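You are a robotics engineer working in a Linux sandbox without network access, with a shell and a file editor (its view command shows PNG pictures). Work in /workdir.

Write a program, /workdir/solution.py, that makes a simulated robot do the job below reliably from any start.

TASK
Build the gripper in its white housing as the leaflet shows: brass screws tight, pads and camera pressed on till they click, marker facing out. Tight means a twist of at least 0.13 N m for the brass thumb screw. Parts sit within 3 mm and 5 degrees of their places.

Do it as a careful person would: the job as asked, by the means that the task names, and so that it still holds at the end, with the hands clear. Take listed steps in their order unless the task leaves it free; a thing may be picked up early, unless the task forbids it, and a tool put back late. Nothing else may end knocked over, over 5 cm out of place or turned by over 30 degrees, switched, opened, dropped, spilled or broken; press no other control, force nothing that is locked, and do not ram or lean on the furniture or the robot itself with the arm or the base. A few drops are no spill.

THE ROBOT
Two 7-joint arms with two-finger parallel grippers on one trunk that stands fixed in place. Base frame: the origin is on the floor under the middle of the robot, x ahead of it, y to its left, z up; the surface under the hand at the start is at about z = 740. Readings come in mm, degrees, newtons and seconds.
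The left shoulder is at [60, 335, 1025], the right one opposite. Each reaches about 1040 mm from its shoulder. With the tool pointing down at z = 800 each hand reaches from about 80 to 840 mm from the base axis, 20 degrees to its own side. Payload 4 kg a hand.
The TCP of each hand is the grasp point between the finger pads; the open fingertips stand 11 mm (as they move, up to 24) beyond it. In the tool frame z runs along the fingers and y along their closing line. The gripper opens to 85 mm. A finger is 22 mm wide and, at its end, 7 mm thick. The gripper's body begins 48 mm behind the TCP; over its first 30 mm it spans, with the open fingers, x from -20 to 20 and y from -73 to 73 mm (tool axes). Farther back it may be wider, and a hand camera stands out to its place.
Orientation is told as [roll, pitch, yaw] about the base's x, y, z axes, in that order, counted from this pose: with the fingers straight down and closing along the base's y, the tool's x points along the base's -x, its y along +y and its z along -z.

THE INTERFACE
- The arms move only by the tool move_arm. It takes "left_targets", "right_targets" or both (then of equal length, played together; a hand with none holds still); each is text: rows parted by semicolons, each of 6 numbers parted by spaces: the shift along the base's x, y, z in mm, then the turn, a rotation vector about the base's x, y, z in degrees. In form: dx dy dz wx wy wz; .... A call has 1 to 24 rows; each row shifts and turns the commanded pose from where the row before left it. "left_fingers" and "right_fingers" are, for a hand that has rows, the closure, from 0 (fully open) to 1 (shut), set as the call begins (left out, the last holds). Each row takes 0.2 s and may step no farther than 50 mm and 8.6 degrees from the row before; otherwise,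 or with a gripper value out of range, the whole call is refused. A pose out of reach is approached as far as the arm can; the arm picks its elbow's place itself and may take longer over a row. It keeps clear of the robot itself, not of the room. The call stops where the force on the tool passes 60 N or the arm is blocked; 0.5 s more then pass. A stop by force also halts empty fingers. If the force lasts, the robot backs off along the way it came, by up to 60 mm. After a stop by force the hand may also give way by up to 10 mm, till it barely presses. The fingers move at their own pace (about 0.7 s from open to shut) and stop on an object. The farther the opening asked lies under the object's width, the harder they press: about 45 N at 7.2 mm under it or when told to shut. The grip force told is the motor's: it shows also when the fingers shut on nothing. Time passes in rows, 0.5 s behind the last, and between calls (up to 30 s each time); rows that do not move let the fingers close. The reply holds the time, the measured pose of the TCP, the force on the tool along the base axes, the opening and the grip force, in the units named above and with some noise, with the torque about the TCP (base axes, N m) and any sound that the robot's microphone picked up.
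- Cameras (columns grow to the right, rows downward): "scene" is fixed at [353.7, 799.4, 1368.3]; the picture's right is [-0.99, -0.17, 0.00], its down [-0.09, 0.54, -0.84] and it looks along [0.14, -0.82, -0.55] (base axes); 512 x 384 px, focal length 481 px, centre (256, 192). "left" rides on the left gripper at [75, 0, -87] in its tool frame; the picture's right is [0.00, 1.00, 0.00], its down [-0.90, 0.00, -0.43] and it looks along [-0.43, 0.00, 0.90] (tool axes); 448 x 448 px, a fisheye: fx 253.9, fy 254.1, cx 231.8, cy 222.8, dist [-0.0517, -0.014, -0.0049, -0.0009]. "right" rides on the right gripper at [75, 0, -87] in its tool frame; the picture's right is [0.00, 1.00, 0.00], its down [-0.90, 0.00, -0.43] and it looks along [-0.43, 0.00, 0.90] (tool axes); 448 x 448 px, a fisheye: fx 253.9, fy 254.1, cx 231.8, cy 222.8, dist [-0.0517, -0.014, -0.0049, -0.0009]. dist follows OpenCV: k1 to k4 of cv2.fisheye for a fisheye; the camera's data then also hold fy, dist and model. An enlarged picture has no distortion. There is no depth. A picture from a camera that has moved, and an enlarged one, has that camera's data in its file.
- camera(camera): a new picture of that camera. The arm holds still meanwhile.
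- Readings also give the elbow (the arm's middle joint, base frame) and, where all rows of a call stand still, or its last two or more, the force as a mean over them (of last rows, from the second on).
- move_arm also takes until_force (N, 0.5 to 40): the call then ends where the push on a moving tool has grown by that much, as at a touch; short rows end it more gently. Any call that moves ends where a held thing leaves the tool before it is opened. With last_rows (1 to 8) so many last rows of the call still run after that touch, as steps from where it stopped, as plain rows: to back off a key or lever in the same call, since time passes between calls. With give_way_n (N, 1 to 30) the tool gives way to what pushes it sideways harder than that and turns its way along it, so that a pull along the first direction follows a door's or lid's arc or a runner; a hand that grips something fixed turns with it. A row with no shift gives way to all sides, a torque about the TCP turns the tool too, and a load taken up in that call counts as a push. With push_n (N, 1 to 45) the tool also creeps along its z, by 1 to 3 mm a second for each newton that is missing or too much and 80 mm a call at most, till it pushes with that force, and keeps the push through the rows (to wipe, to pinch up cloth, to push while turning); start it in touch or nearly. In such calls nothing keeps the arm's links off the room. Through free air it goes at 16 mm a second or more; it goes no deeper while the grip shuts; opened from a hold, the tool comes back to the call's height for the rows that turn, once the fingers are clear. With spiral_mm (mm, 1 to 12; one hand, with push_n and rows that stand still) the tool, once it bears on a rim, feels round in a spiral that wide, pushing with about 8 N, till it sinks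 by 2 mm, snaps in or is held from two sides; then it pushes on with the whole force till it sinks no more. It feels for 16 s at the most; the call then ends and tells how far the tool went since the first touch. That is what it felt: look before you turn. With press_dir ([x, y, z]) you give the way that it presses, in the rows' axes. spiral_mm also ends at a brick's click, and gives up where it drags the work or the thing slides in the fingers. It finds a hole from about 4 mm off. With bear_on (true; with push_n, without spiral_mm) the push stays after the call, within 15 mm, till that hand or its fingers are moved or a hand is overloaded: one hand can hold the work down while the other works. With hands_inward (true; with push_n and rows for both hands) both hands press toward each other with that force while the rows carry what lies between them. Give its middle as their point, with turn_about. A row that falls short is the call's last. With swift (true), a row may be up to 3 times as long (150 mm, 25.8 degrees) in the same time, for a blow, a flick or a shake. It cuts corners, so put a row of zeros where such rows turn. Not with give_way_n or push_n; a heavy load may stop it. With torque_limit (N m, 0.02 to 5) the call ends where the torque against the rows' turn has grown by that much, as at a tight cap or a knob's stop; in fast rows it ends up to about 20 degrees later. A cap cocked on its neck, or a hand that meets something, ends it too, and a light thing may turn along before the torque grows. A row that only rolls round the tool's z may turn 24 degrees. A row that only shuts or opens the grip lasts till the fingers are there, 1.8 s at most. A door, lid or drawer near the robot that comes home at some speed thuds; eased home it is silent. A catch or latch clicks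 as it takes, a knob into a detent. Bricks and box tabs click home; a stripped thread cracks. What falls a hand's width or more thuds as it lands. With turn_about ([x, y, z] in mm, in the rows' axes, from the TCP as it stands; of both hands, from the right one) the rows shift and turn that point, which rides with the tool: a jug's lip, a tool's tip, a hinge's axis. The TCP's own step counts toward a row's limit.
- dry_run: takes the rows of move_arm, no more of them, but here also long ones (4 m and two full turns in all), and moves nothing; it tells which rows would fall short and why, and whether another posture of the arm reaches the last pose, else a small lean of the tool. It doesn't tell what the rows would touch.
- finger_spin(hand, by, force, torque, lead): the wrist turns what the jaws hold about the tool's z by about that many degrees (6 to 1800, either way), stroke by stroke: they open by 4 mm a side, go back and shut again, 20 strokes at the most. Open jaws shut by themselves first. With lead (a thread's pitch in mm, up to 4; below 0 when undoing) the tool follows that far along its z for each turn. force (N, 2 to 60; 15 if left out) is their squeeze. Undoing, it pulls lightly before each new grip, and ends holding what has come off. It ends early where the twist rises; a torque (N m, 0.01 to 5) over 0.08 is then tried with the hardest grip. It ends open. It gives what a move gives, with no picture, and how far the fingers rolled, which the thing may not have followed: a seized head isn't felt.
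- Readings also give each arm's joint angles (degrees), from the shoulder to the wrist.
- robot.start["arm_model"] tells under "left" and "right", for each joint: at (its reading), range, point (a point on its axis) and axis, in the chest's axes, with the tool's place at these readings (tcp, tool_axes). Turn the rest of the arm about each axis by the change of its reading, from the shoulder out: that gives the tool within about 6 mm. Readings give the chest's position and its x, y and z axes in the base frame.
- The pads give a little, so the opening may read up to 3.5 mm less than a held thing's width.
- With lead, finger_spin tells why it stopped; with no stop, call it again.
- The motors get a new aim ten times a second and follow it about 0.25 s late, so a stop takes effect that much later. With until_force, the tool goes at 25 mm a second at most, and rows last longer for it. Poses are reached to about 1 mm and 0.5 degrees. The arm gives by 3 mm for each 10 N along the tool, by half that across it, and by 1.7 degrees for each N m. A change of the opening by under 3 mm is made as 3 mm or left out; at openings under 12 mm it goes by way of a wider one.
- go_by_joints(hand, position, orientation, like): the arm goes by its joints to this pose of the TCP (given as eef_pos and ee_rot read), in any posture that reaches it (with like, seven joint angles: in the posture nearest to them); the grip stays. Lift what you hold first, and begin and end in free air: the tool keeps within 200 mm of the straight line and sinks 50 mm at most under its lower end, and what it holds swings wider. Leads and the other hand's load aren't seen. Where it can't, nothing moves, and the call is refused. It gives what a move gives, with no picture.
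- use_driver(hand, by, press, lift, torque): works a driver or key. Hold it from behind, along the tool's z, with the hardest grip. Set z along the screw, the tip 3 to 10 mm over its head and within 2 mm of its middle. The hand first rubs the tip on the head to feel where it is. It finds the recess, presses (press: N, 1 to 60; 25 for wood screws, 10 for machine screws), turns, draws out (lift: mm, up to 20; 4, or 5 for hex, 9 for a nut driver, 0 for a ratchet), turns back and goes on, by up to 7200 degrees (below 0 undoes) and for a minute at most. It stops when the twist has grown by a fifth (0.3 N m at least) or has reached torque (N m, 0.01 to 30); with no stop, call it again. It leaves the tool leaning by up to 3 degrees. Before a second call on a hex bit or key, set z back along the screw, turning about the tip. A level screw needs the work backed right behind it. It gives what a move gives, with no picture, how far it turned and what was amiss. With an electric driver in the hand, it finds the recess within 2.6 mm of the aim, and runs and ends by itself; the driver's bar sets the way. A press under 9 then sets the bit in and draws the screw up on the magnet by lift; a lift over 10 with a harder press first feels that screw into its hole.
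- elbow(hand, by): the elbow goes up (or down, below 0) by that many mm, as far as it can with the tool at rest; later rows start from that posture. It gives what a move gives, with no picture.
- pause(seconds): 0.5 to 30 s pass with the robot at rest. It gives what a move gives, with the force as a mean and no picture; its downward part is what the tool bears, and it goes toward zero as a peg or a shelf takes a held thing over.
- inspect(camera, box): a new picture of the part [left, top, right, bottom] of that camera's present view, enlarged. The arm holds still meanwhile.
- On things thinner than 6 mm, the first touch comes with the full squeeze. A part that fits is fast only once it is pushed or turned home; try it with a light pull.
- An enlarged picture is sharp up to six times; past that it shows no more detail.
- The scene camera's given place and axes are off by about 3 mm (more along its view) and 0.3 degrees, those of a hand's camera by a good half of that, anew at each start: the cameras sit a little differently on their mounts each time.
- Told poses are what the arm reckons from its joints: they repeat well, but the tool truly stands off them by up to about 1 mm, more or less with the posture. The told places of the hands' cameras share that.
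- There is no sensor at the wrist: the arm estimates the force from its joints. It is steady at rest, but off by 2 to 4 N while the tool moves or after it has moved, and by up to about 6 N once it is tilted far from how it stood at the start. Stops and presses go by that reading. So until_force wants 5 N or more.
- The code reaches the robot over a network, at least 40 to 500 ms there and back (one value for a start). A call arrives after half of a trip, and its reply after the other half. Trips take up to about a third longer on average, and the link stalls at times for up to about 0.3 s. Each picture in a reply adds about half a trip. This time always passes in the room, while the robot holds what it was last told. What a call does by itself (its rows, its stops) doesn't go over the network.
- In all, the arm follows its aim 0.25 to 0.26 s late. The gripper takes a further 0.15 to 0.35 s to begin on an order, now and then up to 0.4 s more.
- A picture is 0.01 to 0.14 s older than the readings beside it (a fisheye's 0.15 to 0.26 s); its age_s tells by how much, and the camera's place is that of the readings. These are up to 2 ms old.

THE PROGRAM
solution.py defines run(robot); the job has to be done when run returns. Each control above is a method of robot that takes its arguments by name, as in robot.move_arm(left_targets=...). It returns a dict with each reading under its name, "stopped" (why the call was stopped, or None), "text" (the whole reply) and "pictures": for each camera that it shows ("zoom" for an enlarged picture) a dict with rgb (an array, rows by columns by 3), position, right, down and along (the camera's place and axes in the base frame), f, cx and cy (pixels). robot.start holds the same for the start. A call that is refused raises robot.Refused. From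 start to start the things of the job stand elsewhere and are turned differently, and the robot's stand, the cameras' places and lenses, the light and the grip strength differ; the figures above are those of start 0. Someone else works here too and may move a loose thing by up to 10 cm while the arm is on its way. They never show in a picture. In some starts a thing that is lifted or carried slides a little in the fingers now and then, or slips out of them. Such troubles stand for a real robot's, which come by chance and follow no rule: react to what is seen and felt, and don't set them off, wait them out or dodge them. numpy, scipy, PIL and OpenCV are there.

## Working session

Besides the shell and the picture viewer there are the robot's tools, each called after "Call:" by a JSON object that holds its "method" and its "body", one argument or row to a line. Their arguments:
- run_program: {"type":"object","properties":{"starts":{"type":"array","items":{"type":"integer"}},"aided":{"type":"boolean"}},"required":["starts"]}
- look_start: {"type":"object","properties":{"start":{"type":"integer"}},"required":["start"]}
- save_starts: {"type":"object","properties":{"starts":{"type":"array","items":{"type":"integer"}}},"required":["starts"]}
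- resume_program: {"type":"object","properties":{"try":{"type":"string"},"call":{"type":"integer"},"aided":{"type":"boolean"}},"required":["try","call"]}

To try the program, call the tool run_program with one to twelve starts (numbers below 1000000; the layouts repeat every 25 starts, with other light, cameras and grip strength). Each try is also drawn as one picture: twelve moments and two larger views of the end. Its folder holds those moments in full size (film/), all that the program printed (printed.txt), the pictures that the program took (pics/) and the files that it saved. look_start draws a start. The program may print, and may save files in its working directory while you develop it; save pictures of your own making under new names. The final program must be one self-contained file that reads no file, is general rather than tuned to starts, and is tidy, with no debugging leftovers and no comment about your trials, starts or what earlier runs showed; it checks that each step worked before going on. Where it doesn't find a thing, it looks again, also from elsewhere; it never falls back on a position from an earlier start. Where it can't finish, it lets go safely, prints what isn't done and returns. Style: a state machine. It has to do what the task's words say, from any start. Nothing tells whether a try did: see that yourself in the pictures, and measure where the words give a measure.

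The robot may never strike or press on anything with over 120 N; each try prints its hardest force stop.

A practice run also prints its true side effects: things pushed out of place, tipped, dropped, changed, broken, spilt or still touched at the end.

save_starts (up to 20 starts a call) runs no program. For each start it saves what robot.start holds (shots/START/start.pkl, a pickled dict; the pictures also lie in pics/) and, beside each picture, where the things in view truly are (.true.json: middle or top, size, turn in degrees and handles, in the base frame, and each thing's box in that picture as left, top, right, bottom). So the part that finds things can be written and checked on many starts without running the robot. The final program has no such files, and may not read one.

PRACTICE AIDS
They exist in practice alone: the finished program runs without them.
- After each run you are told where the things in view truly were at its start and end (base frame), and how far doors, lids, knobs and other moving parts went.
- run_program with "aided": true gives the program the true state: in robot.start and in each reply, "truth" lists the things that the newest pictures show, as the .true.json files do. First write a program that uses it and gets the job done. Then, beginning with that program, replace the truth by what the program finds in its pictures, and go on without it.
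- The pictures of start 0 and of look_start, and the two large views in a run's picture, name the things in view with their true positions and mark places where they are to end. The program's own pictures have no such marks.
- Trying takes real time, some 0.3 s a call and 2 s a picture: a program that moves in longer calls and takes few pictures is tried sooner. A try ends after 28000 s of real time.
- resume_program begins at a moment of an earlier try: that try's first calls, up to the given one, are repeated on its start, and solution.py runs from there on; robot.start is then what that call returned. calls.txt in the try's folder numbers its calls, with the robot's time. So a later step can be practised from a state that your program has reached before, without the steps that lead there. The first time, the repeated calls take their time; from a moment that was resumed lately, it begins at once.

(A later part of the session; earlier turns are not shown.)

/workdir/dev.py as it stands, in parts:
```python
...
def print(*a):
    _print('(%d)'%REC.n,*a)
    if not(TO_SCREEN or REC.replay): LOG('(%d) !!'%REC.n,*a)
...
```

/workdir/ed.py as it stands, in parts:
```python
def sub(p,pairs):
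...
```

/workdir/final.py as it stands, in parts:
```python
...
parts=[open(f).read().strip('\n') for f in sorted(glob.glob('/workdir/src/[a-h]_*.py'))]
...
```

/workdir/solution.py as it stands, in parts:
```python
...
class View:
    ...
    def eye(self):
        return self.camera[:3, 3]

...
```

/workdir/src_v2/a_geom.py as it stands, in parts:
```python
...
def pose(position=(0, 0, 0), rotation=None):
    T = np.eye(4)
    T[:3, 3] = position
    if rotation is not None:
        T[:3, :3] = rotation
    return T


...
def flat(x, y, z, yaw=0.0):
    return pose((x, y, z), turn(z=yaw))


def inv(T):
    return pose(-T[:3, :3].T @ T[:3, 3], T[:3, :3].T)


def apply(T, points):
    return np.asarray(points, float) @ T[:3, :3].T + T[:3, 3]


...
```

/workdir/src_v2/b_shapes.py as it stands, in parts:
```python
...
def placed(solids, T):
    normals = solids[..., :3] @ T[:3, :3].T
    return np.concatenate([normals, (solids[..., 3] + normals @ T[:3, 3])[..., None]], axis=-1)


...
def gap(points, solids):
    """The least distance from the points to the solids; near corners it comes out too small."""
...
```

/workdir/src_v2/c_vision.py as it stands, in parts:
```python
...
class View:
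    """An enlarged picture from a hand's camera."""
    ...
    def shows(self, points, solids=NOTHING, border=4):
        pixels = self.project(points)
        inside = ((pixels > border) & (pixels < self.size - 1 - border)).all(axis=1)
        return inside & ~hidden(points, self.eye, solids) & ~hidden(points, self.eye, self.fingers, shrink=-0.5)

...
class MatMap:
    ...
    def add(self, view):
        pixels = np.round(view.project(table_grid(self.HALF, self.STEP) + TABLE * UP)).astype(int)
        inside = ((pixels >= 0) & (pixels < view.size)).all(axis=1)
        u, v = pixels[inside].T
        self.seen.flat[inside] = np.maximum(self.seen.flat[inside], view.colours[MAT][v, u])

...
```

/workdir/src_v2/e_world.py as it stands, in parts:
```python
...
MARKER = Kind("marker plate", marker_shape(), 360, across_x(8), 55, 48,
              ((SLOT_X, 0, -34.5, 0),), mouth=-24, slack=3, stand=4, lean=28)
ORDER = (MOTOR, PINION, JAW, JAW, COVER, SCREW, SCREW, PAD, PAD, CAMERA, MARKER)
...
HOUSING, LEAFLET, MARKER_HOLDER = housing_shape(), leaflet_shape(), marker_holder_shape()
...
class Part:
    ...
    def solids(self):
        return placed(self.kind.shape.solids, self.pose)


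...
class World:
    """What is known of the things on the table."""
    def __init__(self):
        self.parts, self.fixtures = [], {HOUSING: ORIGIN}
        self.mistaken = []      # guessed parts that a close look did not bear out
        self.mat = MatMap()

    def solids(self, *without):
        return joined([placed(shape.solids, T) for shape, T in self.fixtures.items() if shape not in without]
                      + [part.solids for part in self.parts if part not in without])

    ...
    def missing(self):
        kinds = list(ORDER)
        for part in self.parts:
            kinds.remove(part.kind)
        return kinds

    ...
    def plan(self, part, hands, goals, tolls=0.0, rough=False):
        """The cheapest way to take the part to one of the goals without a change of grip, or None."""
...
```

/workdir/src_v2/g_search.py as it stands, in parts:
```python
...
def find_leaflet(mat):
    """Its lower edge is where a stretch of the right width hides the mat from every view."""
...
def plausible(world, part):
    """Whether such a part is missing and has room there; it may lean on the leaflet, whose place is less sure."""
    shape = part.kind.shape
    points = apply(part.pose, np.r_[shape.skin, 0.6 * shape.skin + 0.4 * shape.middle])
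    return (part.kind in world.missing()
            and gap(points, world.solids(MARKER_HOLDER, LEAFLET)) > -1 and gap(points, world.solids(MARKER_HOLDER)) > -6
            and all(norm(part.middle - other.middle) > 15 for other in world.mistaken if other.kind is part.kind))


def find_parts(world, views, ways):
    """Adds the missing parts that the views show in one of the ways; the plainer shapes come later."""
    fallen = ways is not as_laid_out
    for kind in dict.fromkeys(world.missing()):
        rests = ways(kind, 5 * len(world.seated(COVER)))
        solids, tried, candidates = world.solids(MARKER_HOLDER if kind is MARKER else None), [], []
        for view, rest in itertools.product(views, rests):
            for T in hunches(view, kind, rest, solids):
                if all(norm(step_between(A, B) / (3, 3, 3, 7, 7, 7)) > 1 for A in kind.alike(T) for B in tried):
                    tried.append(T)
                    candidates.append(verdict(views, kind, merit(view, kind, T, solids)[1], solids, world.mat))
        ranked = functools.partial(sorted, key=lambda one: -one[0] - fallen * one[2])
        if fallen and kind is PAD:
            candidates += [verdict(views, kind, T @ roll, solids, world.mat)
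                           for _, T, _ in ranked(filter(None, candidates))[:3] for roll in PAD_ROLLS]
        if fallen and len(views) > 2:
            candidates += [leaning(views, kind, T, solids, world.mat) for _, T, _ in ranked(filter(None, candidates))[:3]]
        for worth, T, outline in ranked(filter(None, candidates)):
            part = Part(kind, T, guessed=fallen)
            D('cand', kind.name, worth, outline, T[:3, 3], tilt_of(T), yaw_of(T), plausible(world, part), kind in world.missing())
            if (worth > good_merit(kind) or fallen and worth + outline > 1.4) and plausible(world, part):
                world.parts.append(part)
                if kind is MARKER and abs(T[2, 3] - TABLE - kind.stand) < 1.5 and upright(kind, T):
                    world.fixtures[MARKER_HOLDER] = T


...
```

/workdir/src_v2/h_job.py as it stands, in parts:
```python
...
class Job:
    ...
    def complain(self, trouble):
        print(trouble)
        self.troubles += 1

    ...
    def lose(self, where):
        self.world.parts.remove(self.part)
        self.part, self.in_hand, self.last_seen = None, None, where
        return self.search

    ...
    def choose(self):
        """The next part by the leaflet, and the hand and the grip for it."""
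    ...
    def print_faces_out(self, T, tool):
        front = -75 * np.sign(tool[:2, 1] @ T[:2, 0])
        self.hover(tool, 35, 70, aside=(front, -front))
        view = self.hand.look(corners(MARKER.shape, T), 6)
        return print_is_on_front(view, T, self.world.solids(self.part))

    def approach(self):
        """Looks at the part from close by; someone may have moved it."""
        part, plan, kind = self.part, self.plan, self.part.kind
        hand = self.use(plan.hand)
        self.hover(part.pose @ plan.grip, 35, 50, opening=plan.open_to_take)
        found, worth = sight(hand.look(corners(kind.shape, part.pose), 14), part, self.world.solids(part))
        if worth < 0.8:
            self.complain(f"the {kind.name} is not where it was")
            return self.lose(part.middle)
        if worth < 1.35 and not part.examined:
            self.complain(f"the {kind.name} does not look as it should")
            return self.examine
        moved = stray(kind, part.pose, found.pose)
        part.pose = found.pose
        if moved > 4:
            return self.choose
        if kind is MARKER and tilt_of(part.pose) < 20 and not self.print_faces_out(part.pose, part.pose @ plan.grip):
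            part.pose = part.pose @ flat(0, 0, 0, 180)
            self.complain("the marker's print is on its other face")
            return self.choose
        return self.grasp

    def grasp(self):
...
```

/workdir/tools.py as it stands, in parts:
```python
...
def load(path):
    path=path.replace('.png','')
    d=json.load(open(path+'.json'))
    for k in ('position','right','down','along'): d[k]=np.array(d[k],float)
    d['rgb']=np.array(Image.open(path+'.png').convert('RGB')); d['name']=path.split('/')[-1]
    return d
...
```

View /workdir/my/sv.png

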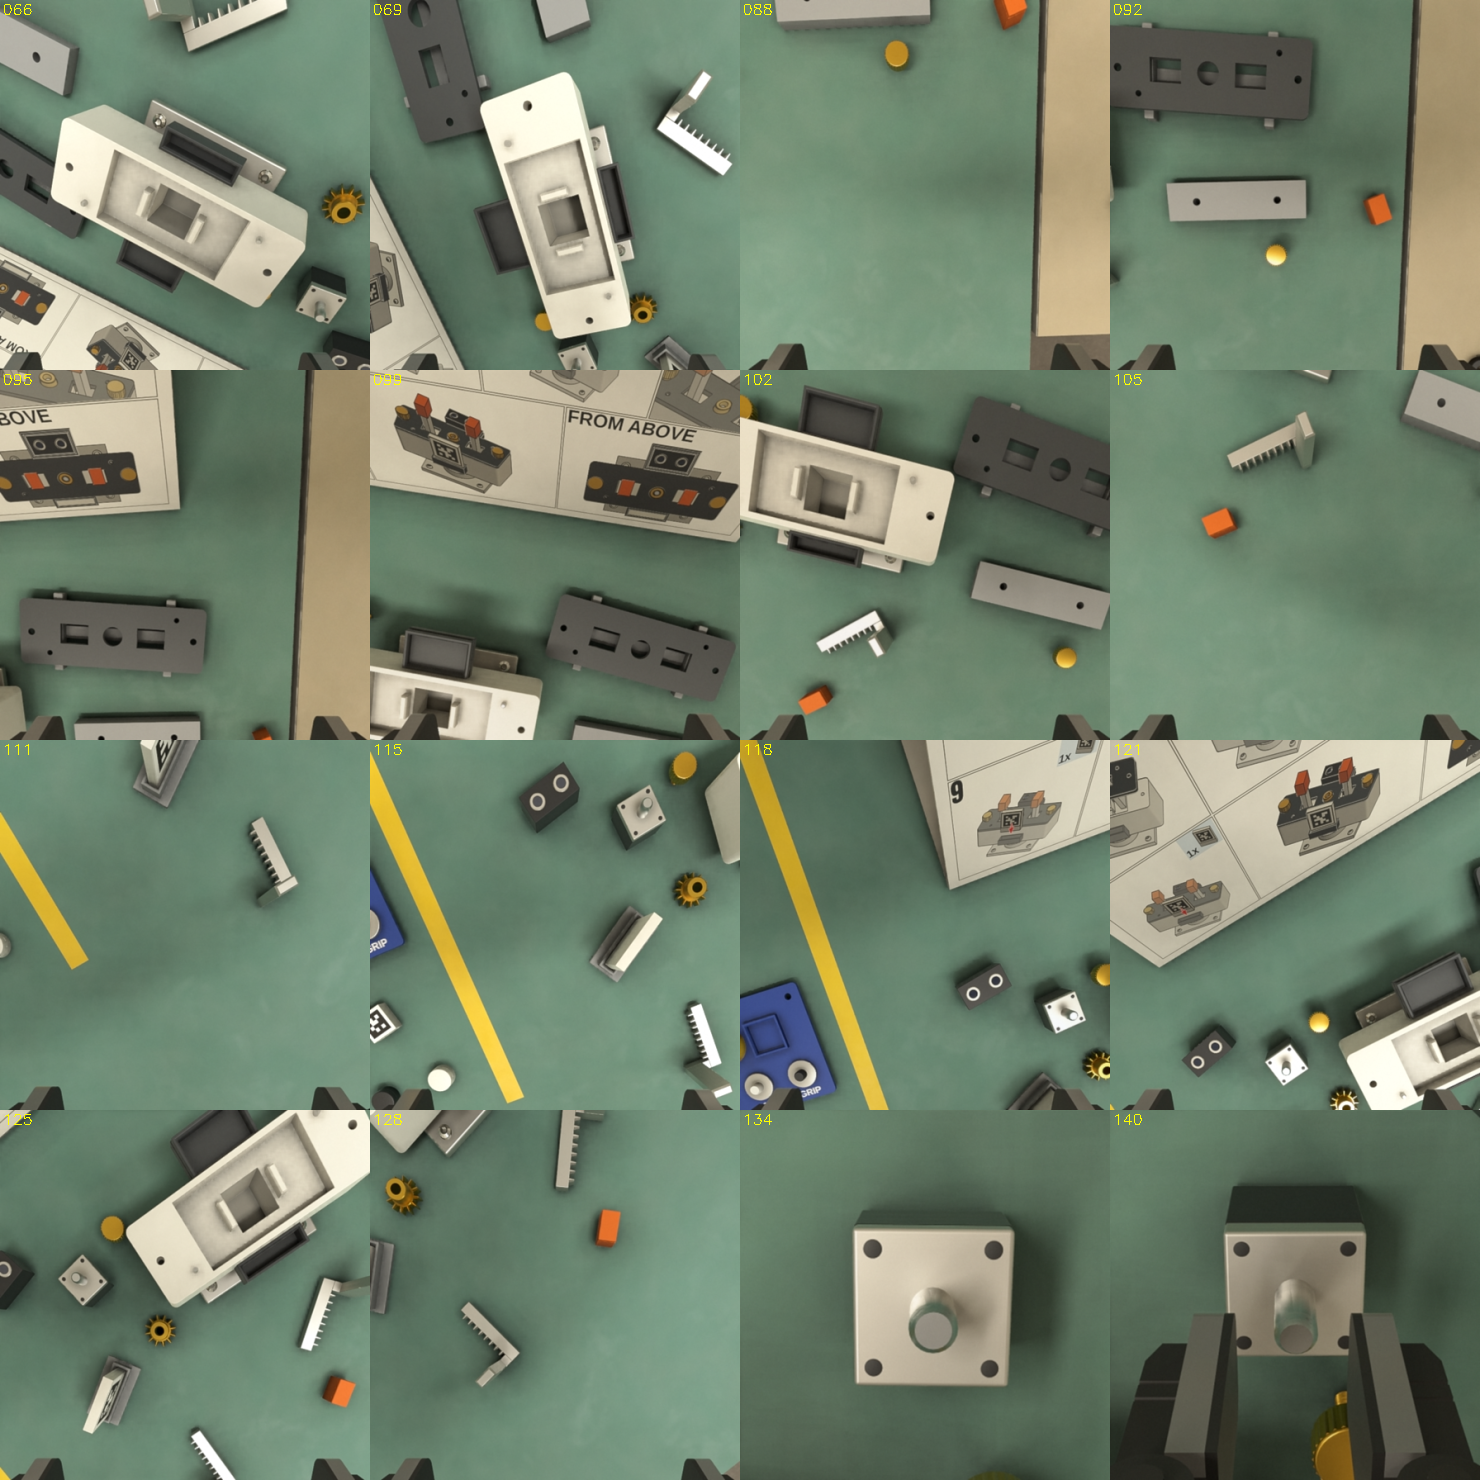

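```bash
cd /workdir && cat runs/050_start220/pics/115_zoom.json; grep -n "def told_camera" -A8 solution.py; grep -n "def outline_match" -A32 solution.py; grep -n "^class Mat" -A34 solution.py; grep -n "LEAFLET" solution.py; sed -n 398,420p solution.py; grep -n "    def solids" -A14 solution.py
```

```text
{"position": [620.9, 110.2, 1067.6], "right": [-0.3715, -0.9285, -0.0034], "down": [-0.9067, 0.362, 0.2164], "along": [-0.1997, 0.0835, -0.9763], "f": 425.0, "cx": 224.6, "cy": 354.3, "age_s": 0.23}803:    def told_camera(self, picture):
804-        axes = np.c_[picture["right"], picture["down"], picture["along"]]
805-        return inv(self.frame) @ pose(picture["position"], Rotation.from_matrix(axes).as_matrix())
806-
807-    def note(self, reply):
808-        self.tool = inv(self.frame) @ pose(reply[self.side + "_eef_pos"], turn(*reply[self.side + "_ee_rot"]) @ DOWN)
809-        self.force = np.array(reply[self.side + "_force"])
810-        _, shoulder, _, _, _, wrist, _ = reply[self.side + "_joint angles"]
811-        self.twisted |= wrist < 0 or shoulder < -20
687:def outline_match(view, shape, T, others, mat):
688-    """How much the patch of mat that the shape would hide and the patch that is hidden have in common.
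689-
690-    Beside tape and the like, the match is better told from only the places that have been seen as bare mat.
691-    """
692-    middle = view.at_height(view.project(apply(T, shape.middle)), TABLE)[0]
693-    points = middle + table_grid(1.5 * shape.radius, shape.radius / 20)
694-    points = points[view.shows(points, others)]
695-    solids = placed(shape.solids, T)
696-    points = points[hidden(points, view.eye, solids, shrink=-7)]
697-    u, v = np.round(view.project(points)).astype(int).T
698-    covered, expected = view.colours[MAT][v, u] < 0.5, hidden(points, view.eye, solids, shrink=0)
699-    return max((np.sum(covered & expected & counts) + 5) / (np.sum((covered | expected) & counts) + 10)
700-               for counts in (True, mat.bare(points) > 0.5))
701-
702-
703-def blobs(view, colour, z, spacing, limit=40):
704-    """Places at height z where a patch of this colour stands out from what is round it."""
705-    scale = view.mm_per_pixel(view.at_height(view.size / 2, z)[0])
706-    shrink = max(1.0, 1.5 / scale)
707-    small = cv2.resize(view.colours[colour], None, fx=1 / shrink, fy=1 / shrink, interpolation=cv2.INTER_AREA)
708-    unit_px = 1 / (scale * shrink)
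709-    response = (cv2.GaussianBlur(small, (0, 0), 0.22 * spacing * unit_px)
710-                - cv2.GaussianBlur(small, (0, 0), 2.2 * spacing * unit_px))
711-    found = []
712-    while len(found) < limit and response.max() > 0.2:
713-        v, u = np.unravel_index(response.argmax(), response.shape)
714-        found.append(view.at_height((np.array([u, v]) + 0.5) * shrink, z)[0])
715-        cv2.circle(response, (int(u), int(v)), int(spacing * unit_px), 0, -1)
716-    return found
717-
718-
719-class MatMap:
719:class MatMap:
720-    """Where round the housing some view has shown bare mat."""
721-    HALF, STEP = 460, 2
722-
723-    def __init__(self):
724-        self.seen = np.zeros((2 * self.HALF // self.STEP + 1,) * 2, np.float32)
725-
726-    def add(self, view):
727-        pixels = np.round(view.project(table_grid(self.HALF, self.STEP) + TABLE * UP)).astype(int)
728-        inside = ((pixels >= 0) & (pixels < view.size)).all(axis=1)
729-        u, v = pixels[inside].T
730-        self.seen.flat[inside] = np.maximum(self.seen.flat[inside], view.colours[MAT][v, u])
731-
732-    def bare(self, points):
733-        cell = np.clip(np.round((points + self.HALF) / self.STEP).astype(int), 0, len(self.seen) - 1)
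734-        return self.seen[cell[..., 0], cell[..., 1]]
735-
736-
737-# ----------------------------------------------------------------------------------------------
738-# One arm with its gripper and its camera.
739-# ----------------------------------------------------------------------------------------------
740-
741-DOWN = np.diag([-1.0, 1.0, -1.0])
742-UPPER_ARM, FOREARM, WRIST_LENGTH = 420.8, 314.4, 309.5
743-LONGEST_REACH, SHORTEST_REACH = 728.0, 270.0
744-LEAST_BEND, MOST_BEND = 13.0, 112.0
745-ELBOW_UP = (-23, 6, 0, 97, 0, 76, 114)
746-FULL_OPENING = 85.0
747-STILL = np.zeros(6)
748-
749-
750-class Trouble(Exception):
751-    """A step did not go as planned."""
752-
753-
428:LEAFLET_HALF, LEAFLET_LEAN = 210.0, 30.0
434:    s.box((0, 150), span(LEAFLET_HALF), (0, 310))
1063:HOUSING, LEAFLET, MARKER_HOLDER = housing_shape(), leaflet_shape(), marker_holder_shape()
1515:    along = np.linspace(-LEAFLET_HALF + 6, LEAFLET_HALF - 6, 18)
1524:            best = bare[k] - hid[k], pose(shifts[k], turn(y=LEAFLET_LEAN, z=yaw))
1604:            and gap(points, world.solids(MARKER_HOLDER, LEAFLET)) > -1 and gap(points, world.solids(MARKER_HOLDER)) > -6
1774:        if LEAFLET not in self.world.fixtures and (leaflet := find_leaflet(self.world.mat)) is not None:
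1775:            self.world.fixtures[LEAFLET] = leaflet


MARKER_MIDDLE, MARKER_HALF = 37.15, 17.56


def marker_shape():
    """The printed face looks along -x."""
    s = Shape(2.0)
    s.rectangle(span(4), span(23), 60)
    s.rectangle(span(4), span(23), 0)
    s.uprights(span(4), span(23), (1, 59))
    for k in SIDES:
        edge = MARKER_MIDDLE + k * MARKER_HALF
        s.line((-4.15, -MARKER_HALF, edge), (-4.15, MARKER_HALF, edge))
        s.line((-4.15, k * MARKER_HALF, MARKER_MIDDLE - MARKER_HALF), (-4.15, k * MARKER_HALF, MARKER_MIDDLE + MARKER_HALF))
    s.box(span(4), span(23), (0, 60))
    s.paint(LIGHT, span(1.5), np.linspace(-20, 20, 6), [60])
    s.paint(DARK, [-4.15], span(15), MARKER_MIDDLE + np.array([-15, 0, 15]))
    s.paint(LIGHT, [4], span(15), MARKER_MIDDLE + np.array([-15, 0, 15]))
    return s


def marker_holder_shape():
1113:    def solids(self):
1114-        return placed(self.kind.shape.solids, self.pose)
1115-
1116-
1117-@dataclass
1118-class Plan:
1119-    hand: Hand
1120-    grip: np.ndarray        # the tool's pose in the part's frame
1121-    width: float
1122-    goal: np.ndarray        # where the part goes: a seat, or a place on the mat for a change of grip
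1123-    cost: float
1124-    detour: float = 0.0     # how far to the side the hand comes down, to get under an overhang
1125-    rough: bool = False     # the part may turn in this grip, which only gets it out of a tight spot
1126-
1127-    @property
--
1238:    def solids(self, *without):
1239-        return joined([placed(shape.solids, T) for shape, T in self.fixtures.items() if shape not in without]
1240-                      + [part.solids for part in self.parts if part not in without])
1241-
1242-    def loose(self, kind):
1243-        return [part for part in self.parts if part.kind is kind and not part.seated]
1244-
1245-    def seated(self, kind):
1246-        return [part for part in self.parts if part.kind is kind and part.seated]
1247-
1248-    def missing(self):
1249-        kinds = list(ORDER)
1250-        for part in self.parts:
1251-            kinds.remove(part.kind)
1252-        return kinds
```

```bash
cd /workdir && nproc && cat > t20.py <<'EOF'
import sys,glob,json,cv2,importlib,os
os.environ['OMP_NUM_THREADS']='1'
import numpy as np
from multiprocessing import Pool
S=importlib.import_module(os.environ.get('PROG','final_v2'))
globals().update({k:v for k,v in vars(S).items() if k[0]!='_'})
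np.set_printoptions(precision=1,suppress=True,linewidth=170)
HP={200:(615,-20),201:(615,30),202:(615,-20),203:(615,30),204:(665,-120),205:(615,130),206:(615,30),207:(615,-20),208:(615,30),209:(615,-20),210:(615,-20),211:(665,30),212:(615,30),213:(615,-70),214:(615,-70),215:(615,-70),216:(615,-70),217:(665,-20),218:(665,30),219:(615,30),220:(665,-120),221:(615,-20),222:(615,-20),223:(665,-70),224:(615,130)}
MOUNT=pose((75,0,-87),Rotation.from_matrix(np.c_[[0,1,0],[-0.9,0,-0.43],[-0.43,0,0.9]]).as_matrix())
def view(f,H,tint=None,opening=85):
    j=json.load(open(f[:-4]+'.json')); j['rgb']=cv2.imread(f)[...,::-1].copy()
    cam=inv(H)@pose(j['position'],Rotation.from_matrix(np.c_[j['right'],j['down'],j['along']]).as_matrix())
    return View(j,cam@inv(MOUNT),MOUNT,opening,tint)
def pics(s):
    return sorted(glob.glob(f'runs/*_start{s}/pics/*_zoom.png'),key=lambda s:(s.split('/')[1],int(s.split('/')[-1].split('_')[0])))
def survey(s):
    H=flat(*HP[s],818.5); F=pics(s); tint=view(F[0],H).mat_tint
    return H,[view(f,H,tint) for f in F[13:25]],tint
def one(s):
    H,vs,_=survey(s); w=World()
    for v in vs: w.mat.add(v)
    L=find_leaflet(w.mat)
    if L is not None: w.fixtures[LEAFLET]=L
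    log=[]; old=S.verdict
    def spy(views,kind,T,solids,mat,handicap=0.0):
        r=old(views,kind,T,solids,mat,handicap)
        if r: log.append((kind,r,sum(v.shows(apply(T,kind.shape.skin),solids).mean()>0.7 for v in views)))
        return r
    S.verdict=spy; find_parts(w,vs,as_laid_out); S.verdict=old
    out=[f'{s} leaflet {None if L is None else L[:2,3]} missing {[k.name for k in w.missing()]}']
    acc=[]
    for kind,(worth,T,outline),n in sorted(log,key=lambda r:-r[1][0]):
        taken=any(p.pose is T for p in w.parts)
        if taken: acc.append('%s %.2f/%.2f'%(kind.name[:3],worth,outline))
        if kind is MARKER and worth>0.68:
            pts=apply(T,np.r_[kind.shape.skin,0.6*kind.shape.skin+0.4*kind.shape.middle])
            out.append('    marker %s worth %.2f outline %.2f views %d at %s gapL %.1f'%('TAKEN' if taken else '     ',worth,outline,n,apply(H,T[:3,3])[:2],gap(pts,placed(LEAFLET.solids,L)) if L is not None else 99))
    out.append('    '+' '.join(acc))
    return '\n'.join(out[:5]+out[-1:] if len(out)>6 else out)
if __name__=='__main__':
    with Pool(min(os.cpu_count(),8)) as p:
        for o in p.imap(one,list(map(int,sys.argv[1:]))): print(o,flush=True)
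EOF
time python3 t20.py 220 $(seq 200 219) 221 222 223 224
```

```text
< truncated: earlier output is in /tmp/bash_jobs.1000/8aaf0b79805e/stdout >
   worth 0.74 outline 0.43 views 2 at [ 621.3 -334.2] gapL 50.0
    pad 0.93/0.79 cam 0.93/0.81 scr 0.92/0.79 jaw 0.87/0.72 pad 0.87/0.80 cov 0.86/0.80 jaw 0.85/0.69 pin 0.85/0.86 mar 0.84/0.71 mot 0.82/0.82 scr 0.79/0.67
205 leaflet [174.  -4.] missing []
    marker TAKEN worth 0.95 outline 0.70 views 3 at [443.6  97.1] gapL 50.0
    marker       worth 0.93 outline 0.71 views 3 at [443.5  97.1] gapL 50.0
    marker       worth 0.90 outline 0.70 views 3 at [443.   98.9] gapL 50.0
    marker       worth 0.83 outline 0.62 views 2 at [571.6 -46.2] gapL 50.0
    scr 0.98/0.80 mar 0.95/0.70 pad 0.95/0.81 cov 0.92/0.80 pad 0.91/0.80 scr 0.87/0.68 cam 0.86/0.76 jaw 0.85/0.64 pin 0.83/0.88 jaw 0.83/0.66 mot 0.78/0.76
206 leaflet [182.  64.] missing []
    marker TAKEN worth 0.91 outline 0.67 views 2 at [505.9  78.6] gapL 50.0
    marker       worth 0.77 outline 0.53 views 2 at [ 573.9 -159.9] gapL 50.0
    marker       worth 0.75 outline 0.47 views 2 at [ 574.2 -155.2] gapL 50.0
    scr 1.03/0.80 pad 1.01/0.77 cov 0.98/0.85 jaw 0.97/0.64 scr 0.94/0.81 mot 0.94/0.78 pad 0.93/0.58 mar 0.91/0.67 cam 0.89/0.86 jaw 0.86/0.78 pin 0.84/0.87
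207 leaflet [184.  48.] missing []
    marker TAKEN worth 0.95 outline 0.61 views 3 at [536.4   4. ] gapL 50.0
    marker       worth 0.77 outline 0.44 views 2 at [ 570.9 -208. ] gapL 50.0
    marker       worth 0.75 outline 0.40 views 2 at [ 571.  -162.2] gapL 50.0
    marker       worth 0.70 outline 0.41 views 2 at [ 571.9 -233.1] gapL 50.0
    scr 1.00/0.78 cam 1.00/0.88 jaw 0.98/0.74 jaw 0.96/0.77 mar 0.95/0.61 mot 0.92/0.83 cov 0.92/0.81 scr 0.91/0.79 pad 0.89/0.66 pad 0.85/0.74 pin 0.83/0.81
208 leaflet [146.  12.] missing []
    marker TAKEN worth 0.96 outline 0.85 views 3 at [493.7 123.7] gapL 50.0
    marker       worth 0.80 outline 0.44 views 2 at [ 573.5 -161.6] gapL 50.0
    jaw 1.01/0.64 pad 1.00/0.77 jaw 0.99/0.62 cov 0.98/0.81 scr 0.97/0.84 mar 0.96/0.85 scr 0.95/0.81 pad 0.94/0.74 mot 0.90/0.78 cam 0.89/0.76 pin 0.78/0.76
209 leaflet [154. 128.] missing []
    marker TAKEN worth 0.96 outline 0.74 views 3 at [465.9  78.6] gapL 50.0
    marker       worth 0.90 outline 0.72 views 1 at [ 792.8 -102.4] gapL -4.1
    marker       worth 0.79 outline 0.59 views 2 at [ 572.2 -186.2] gapL 50.0
    marker       worth 0.77 outline 0.10 views 2 at [552.9 191.1] gapL 50.0
    pad 1.00/0.81 scr 0.99/0.81 jaw 0.98/0.56 cov 0.97/0.86 mar 0.96/0.74 jaw 0.95/0.73 scr 0.95/0.80 cam 0.93/0.84 pad 0.93/0.81 mot 0.91/0.73 pin 0.85/0.88
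210 leaflet [162. -84.] missing []
    marker TAKEN worth 0.99 outline 0.75 views 3 at [555.7 105.3] gapL 50.0
    marker       worth 0.78 outline 0.42 views 2 at [ 574.3 -180.6] gapL 50.0
    marker       worth 0.76 outline 0.42 views 2 at [ 574.3 -211.3] gapL 50.0
    marker       worth 0.73 outline 0.40 views 2 at [ 574.5 -166.6] gapL 50.0
    cov 1.00/0.81 pad 0.99/0.76 mar 0.99/0.75 scr 0.95/0.78 pad 0.94/0.75 scr 0.94/0.78 jaw 0.93/0.76 jaw 0.91/0.62 cam 0.90/0.73 mot 0.87/0.90 pin 0.82/0.84
211 leaflet [164.   4.] missing []
    marker TAKEN worth 0.92 outline 0.78 views 4 at [527.2  10.5] gapL 50.0
    marker       worth 0.91 outline 0.77 views 4 at [527.2  10.5] gapL 50.0
    marker       worth 0.79 outline 0.46 views 2 at [ 622.8 -160. ] gapL 50.0
    marker       worth 0.76 outline 0.39 views 2 at [ 622.8 -114.5] gapL 50.0
    pad 0.98/0.81 pad 0.97/0.78 scr 0.97/0.81 cam 0.96/0.85 scr 0.94/0.81 jaw 0.93/0.65 mar 0.92/0.78 jaw 0.89/0.67 cov 0.87/0.82 mot 0.82/0.76 pin 0.75/0.87
212 leaflet [182.   0.] missing []
    marker TAKEN worth 0.87 outline 0.70 views 4 at [442.7  16.2] gapL 50.0
    marker       worth 0.85 outline 0.67 views 4 at [442.6  14.1] gapL 50.0
    marker       worth 0.82 outline 0.42 views 2 at [ 573.7 -132.8] gapL 50.0
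    marker       worth 0.81 outline 0.45 views 2 at [ 573.8 -161.3] gapL 50.0
    pad 1.01/0.78 mot 0.99/0.68 jaw 0.98/0.66 cam 0.97/0.79 scr 0.97/0.80 cov 0.96/0.80 scr 0.96/0.81 jaw 0.95/0.64 pad 0.89/0.78 mar 0.87/0.70 pin 0.80/0.86
Still running in the background as job /tmp/bash_jobs.1000/8aaf0b79805e (pid 31424).
```

```bash
cd /workdir; head -36 /tmp/bash_jobs.1000/8aaf0b79805e/stdout; kill -- -$(cat /tmp/bash_jobs.1000/8aaf0b79805e/pid); tail -12 /tmp/bash_jobs.1000/8aaf0b79805e/stdout
```

```text
2
220 leaflet [166. -16.] missing []
    marker TAKEN worth 0.89 outline 0.67 views 2 at [607.2  51.6] gapL 50.0
    marker       worth 0.88 outline 0.66 views 2 at [607.7  51.6] gapL 50.0
    marker       worth 0.75 outline 0.45 views 2 at [ 624.  -281.6] gapL 50.0
    marker       worth 0.75 outline 0.44 views 2 at [ 624.1 -310.5] gapL 50.0
    pad 0.96/0.74 cam 0.96/0.81 scr 0.94/0.79 scr 0.94/0.79 pad 0.94/0.75 jaw 0.93/0.69 jaw 0.92/0.78 mar 0.89/0.67 cov 0.88/0.82 pin 0.86/0.86 mot 0.85/0.77
200 leaflet [152.   8.] missing []
    marker       worth 0.95 outline 0.15 views 1 at [379.   65.8] gapL 50.0
    marker TAKEN worth 0.94 outline 0.80 views 3 at [510.9  63.8] gapL 50.0
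    marker       worth 0.88 outline 0.51 views 1 at [792.3 197.7] gapL -4.7
    marker       worth 0.81 outline 0.71 views 2 at [ 576.9 -211.8] gapL 50.0
    cov 0.99/0.85 mar 0.94/0.80 cam 0.92/0.66 pad 0.92/0.70 scr 0.89/0.80 pad 0.88/0.77 jaw 0.88/0.72 jaw 0.86/0.61 scr 0.84/0.73 mot 0.80/0.73 pin 0.73/0.87
201 leaflet [176.  -8.] missing []
    marker TAKEN worth 0.98 outline 0.81 views 4 at [476.1 148.2] gapL 50.0
    marker       worth 0.80 outline 0.60 views 2 at [ 573.9 -128.7] gapL 50.0
    marker       worth 0.79 outline 0.60 views 2 at [ 573.9 -144. ] gapL 50.0
    marker       worth 0.77 outline 0.19 views 2 at [413.9 138.7] gapL 50.0
    jaw 1.03/0.67 pad 1.01/0.81 mot 1.00/0.71 cov 0.99/0.83 mar 0.98/0.81 jaw 0.97/0.70 scr 0.96/0.78 scr 0.95/0.78 cam 0.91/0.80 pin 0.89/0.88 pad 0.89/0.76
202 leaflet [180.  48.] missing []
    marker TAKEN worth 0.85 outline 0.78 views 3 at [507.2  68.9] gapL 50.0
    marker       worth 0.76 outline 0.45 views 2 at [ 573.5 -168.4] gapL 50.0
    marker       worth 0.76 outline 0.42 views 2 at [ 573.3 -214.2] gapL 50.0
    marker       worth 0.70 outline 0.42 views 2 at [ 573.3 -236. ] gapL 50.0
    pad 0.99/0.79 scr 0.99/0.73 pad 0.97/0.80 jaw 0.95/0.65 scr 0.94/0.81 cov 0.91/0.81 cam 0.89/0.76 mar 0.85/0.78 jaw 0.84/0.55 mot 0.83/0.69 pin 0.76/0.77
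203 leaflet [170.  44.] missing []
    marker TAKEN worth 0.89 outline 0.73 views 4 at [479.6 134.6] gapL 50.0
    marker       worth 0.82 outline 0.51 views 2 at [ 572.6 -133.7] gapL 50.0
    marker       worth 0.76 outline 0.40 views 2 at [ 573.1 -115.2] gapL 50.0
    marker       worth 0.72 outline 0.40 views 2 at [ 572.5 -186.4] gapL 50.0
    pad 0.95/0.80 cam 0.93/0.77 scr 0.93/0.80 jaw 0.93/0.64 mot 0.90/0.72 mar 0.89/0.73 jaw 0.89/0.64 pad 0.87/0.72 scr 0.81/0.79 pin 0.73/0.72 cov 0.72/0.81
204 leaflet [164.  32.] missing []
    marker TAKEN worth 0.84 outline 0.71 views 3 at [ 486.2 -158.2] gapL 50.0
    marker       worth 0.83 outline 0.64 views 1 at [865.2 116.6] gapL -7.2
    marker       worth 0.77 outline 0.43 views 2 at [ 621.1 -308.7] gapL 50.0
    marker       worth 0.74 outline 0.43 views 2 at [ 621.3 -334.2] gapL 50.0
211 leaflet [164.   4.] missing []
    marker TAKEN worth 0.92 outline 0.78 views 4 at [527.2  10.5] gapL 50.0
    marker       worth 0.91 outline 0.77 views 4 at [527.2  10.5] gapL 50.0
    marker       worth 0.79 outline 0.46 views 2 at [ 622.8 -160. ] gapL 50.0
    marker       worth 0.76 outline 0.39 views 2 at [ 622.8 -114.5] gapL 50.0
    pad 0.98/0.81 pad 0.97/0.78 scr 0.97/0.81 cam 0.96/0.85 scr 0.94/0.81 jaw 0.93/0.65 mar 0.92/0.78 jaw 0.89/0.67 cov 0.87/0.82 mot 0.82/0.76 pin 0.75/0.87
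212 leaflet [182.   0.] missing []
    marker TAKEN worth 0.87 outline 0.70 views 4 at [442.7  16.2] gapL 50.0
    marker       worth 0.85 outline 0.67 views 4 at [442.6  14.1] gapL 50.0
    marker       worth 0.82 outline 0.42 views 2 at [ 573.7 -132.8] gapL 50.0
    marker       worth 0.81 outline 0.45 views 2 at [ 573.8 -161.3] gapL 50.0
    pad 1.01/0.78 mot 0.99/0.68 jaw 0.98/0.66 cam 0.97/0.79 scr 0.97/0.80 cov 0.96/0.80 scr 0.96/0.81 jaw 0.95/0.64 pad 0.89/0.78 mar 0.87/0.70 pin 0.80/0.86
```

```bash
cd /workdir && grep -n "def plausible" -A8 src/g_search.py && grep -n "ranked = " src/g_search.py && grep -n "print is on its other face" -B3 -A3 src/h_job.py && cat > e30.py <<'EOF'
from ed import sub
sub('g',[('''    """Whether such a part is missing and has room there; it may lean on the leaflet, whose place is less sure."""
    shape = part.kind.shape
    points = apply(part.pose, np.r_[shape.skin, 0.6 * shape.skin + 0.4 * shape.middle])
    return (part.kind in world.missing()
            and gap(points, world.solids(MARKER_HOLDER, LEAFLET)) > -1 and gap(points, world.solids(MARKER_HOLDER)) > -6
''','''    """Whether such a part is missing and has room there; a fallen one may lean on the leaflet, whose place is rough."""
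    shape = part.kind.shape
    points = apply(part.pose, np.r_[shape.skin, 0.6 * shape.skin + 0.4 * shape.middle])
    return (part.kind in world.missing()
            and gap(points, world.solids(MARKER_HOLDER, LEAFLET)) > -1
            and gap(points, world.solids(MARKER_HOLDER)) > (-6 if part.guessed else -1)
'''),
('''        ranked = functools.partial(sorted, key=lambda one: -one[0] - fallen * one[2])
''','''        by_outline = fallen or kind is MARKER
        ranked = functools.partial(sorted, key=lambda one: -one[0] - by_outline * one[2])
''')])
sub('h',[('''            part.pose = part.pose @ flat(0, 0, 0, 180)
            self.complain("the marker's print is on its other face")
            return self.choose
        return self.grasp
''','''            return self.seek_print
        return self.grasp

    def seek_print(self):
        """Looks at the plate's other face; what has a print on neither is some other thing."""
        part = self.part
        tool, part.pose = part.pose @ self.plan.grip, part.pose @ flat(0, 0, 0, 180)
        if self.print_faces_out(part.pose, tool):
            self.complain("the marker's print is on its other face")
        else:
            self.complain("what looked like the marker plate has no print")
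            self.world.mistaken.append(part)
            self.lose(part.middle)
        return self.choose
''')])
EOF
PYTHONPATH=. python3 e30.py; sed -i 's/# guessed parts that a close look did not bear out/# supposed parts that a close look did not bear out/' src/e_world.py; python3 final.py; diff final_v2.py solution.py; grep -n "D(\|SHOW\|yaw_of" solution.py
cat > t21.py <<'EOF'
import solution as S, numpy as np, types
for answer in (True,False):
    j=S.Job.__new__(S.Job); j.world=S.World(); j.troubles=0; j.hands=[]
    j.part=S.Part(S.MARKER,S.flat(10,150,S.TABLE+S.MARKER.stand,20)); j.world.parts.append(j.part)
    for k in S.ORDER[:-1]:
        p=S.Part(k,S.flat(0,0,0)); p.seated=p.fast=True; j.world.parts.append(p)
    j.plan=types.SimpleNamespace(grip=np.eye(4)); j.print_faces_out=lambda T,tool:answer
    part=j.part; st=j.seek_print(); print(answer,st.__name__,[k.name for k in j.world.missing()],len(j.world.mistaken))
    if not answer: print(j.choose().__name__, S.plausible(j.world,S.Part(S.MARKER,part.pose)), S.plausible(j.world,S.Part(S.MARKER,S.flat(-100,150,S.TABLE+S.MARKER.stand,20))))
EOF
python3 t21.py; grep -v "s \(go_by_joints\|move_arm\|pause\|inspect\|camera\)$" runs/050_start219/calls.txt
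```

```text
114:def plausible(world, part):
115-    """Whether such a part is missing and has room there; it may lean on the leaflet, whose place is less sure."""
116-    shape = part.kind.shape
117-    points = apply(part.pose, np.r_[shape.skin, 0.6 * shape.skin + 0.4 * shape.middle])
118-    return (part.kind in world.missing()
119-            and gap(points, world.solids(MARKER_HOLDER, LEAFLET)) > -1 and gap(points, world.solids(MARKER_HOLDER)) > -6
120-            and all(norm(part.middle - other.middle) > 15 for other in world.mistaken if other.kind is part.kind))
121-
122-
134:        ranked = functools.partial(sorted, key=lambda one: -one[0] - fallen * one[2])
249-            return self.choose
250-        if kind is MARKER and tilt_of(part.pose) < 20 and not self.print_faces_out(part.pose, part.pose @ plan.grip):
251-            part.pose = part.pose @ flat(0, 0, 0, 180)
252:            self.complain("the marker's print is on its other face")
253-            return self.choose
254-        return self.grasp
255-
2218 lines; longest 125
1235c1235
<         self.mistaken = []      # guessed parts that a close look did not bear out
---
>         self.mistaken = []      # supposed parts that a close look did not bear out
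1600c1600
<     """Whether such a part is missing and has room there; it may lean on the leaflet, whose place is less sure."""
---
>     """Whether such a part is missing and has room there; a fallen one may lean on the leaflet, whose place is rough."""
1604c1604,1605
<             and gap(points, world.solids(MARKER_HOLDER, LEAFLET)) > -1 and gap(points, world.solids(MARKER_HOLDER)) > -6
---
>             and gap(points, world.solids(MARKER_HOLDER, LEAFLET)) > -1
>             and gap(points, world.solids(MARKER_HOLDER)) > (-6 if part.guessed else -1)
1619c1620,1621
<         ranked = functools.partial(sorted, key=lambda one: -one[0] - fallen * one[2])
---
>         by_outline = fallen or kind is MARKER
>         ranked = functools.partial(sorted, key=lambda one: -one[0] - by_outline * one[2])
1887,1889c1889
<             part.pose = part.pose @ flat(0, 0, 0, 180)
<             self.complain("the marker's print is on its other face")
<             return self.choose
---
>             return self.seek_print
1890a1891,1902
> 
>     def seek_print(self):
>         """Looks at the plate's other face; what has a print on neither is some other thing."""
>         part = self.part
>         tool, part.pose = part.pose @ self.plan.grip, part.pose @ flat(0, 0, 0, 180)
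>         if self.print_faces_out(part.pose, tool):
>             self.complain("the marker's print is on its other face")
>         else:
>             self.complain("what looked like the marker plate has no print")
>             self.world.mistaken.append(part)
>             self.lose(part.middle)
>         return self.choose
the marker's print is on its other face
True choose [] 0
what looked like the marker plate has no print
False choose ['marker plate'] 1
survey False True
315 680.2 s finger_spin
397 917.7 s finger_spin
```

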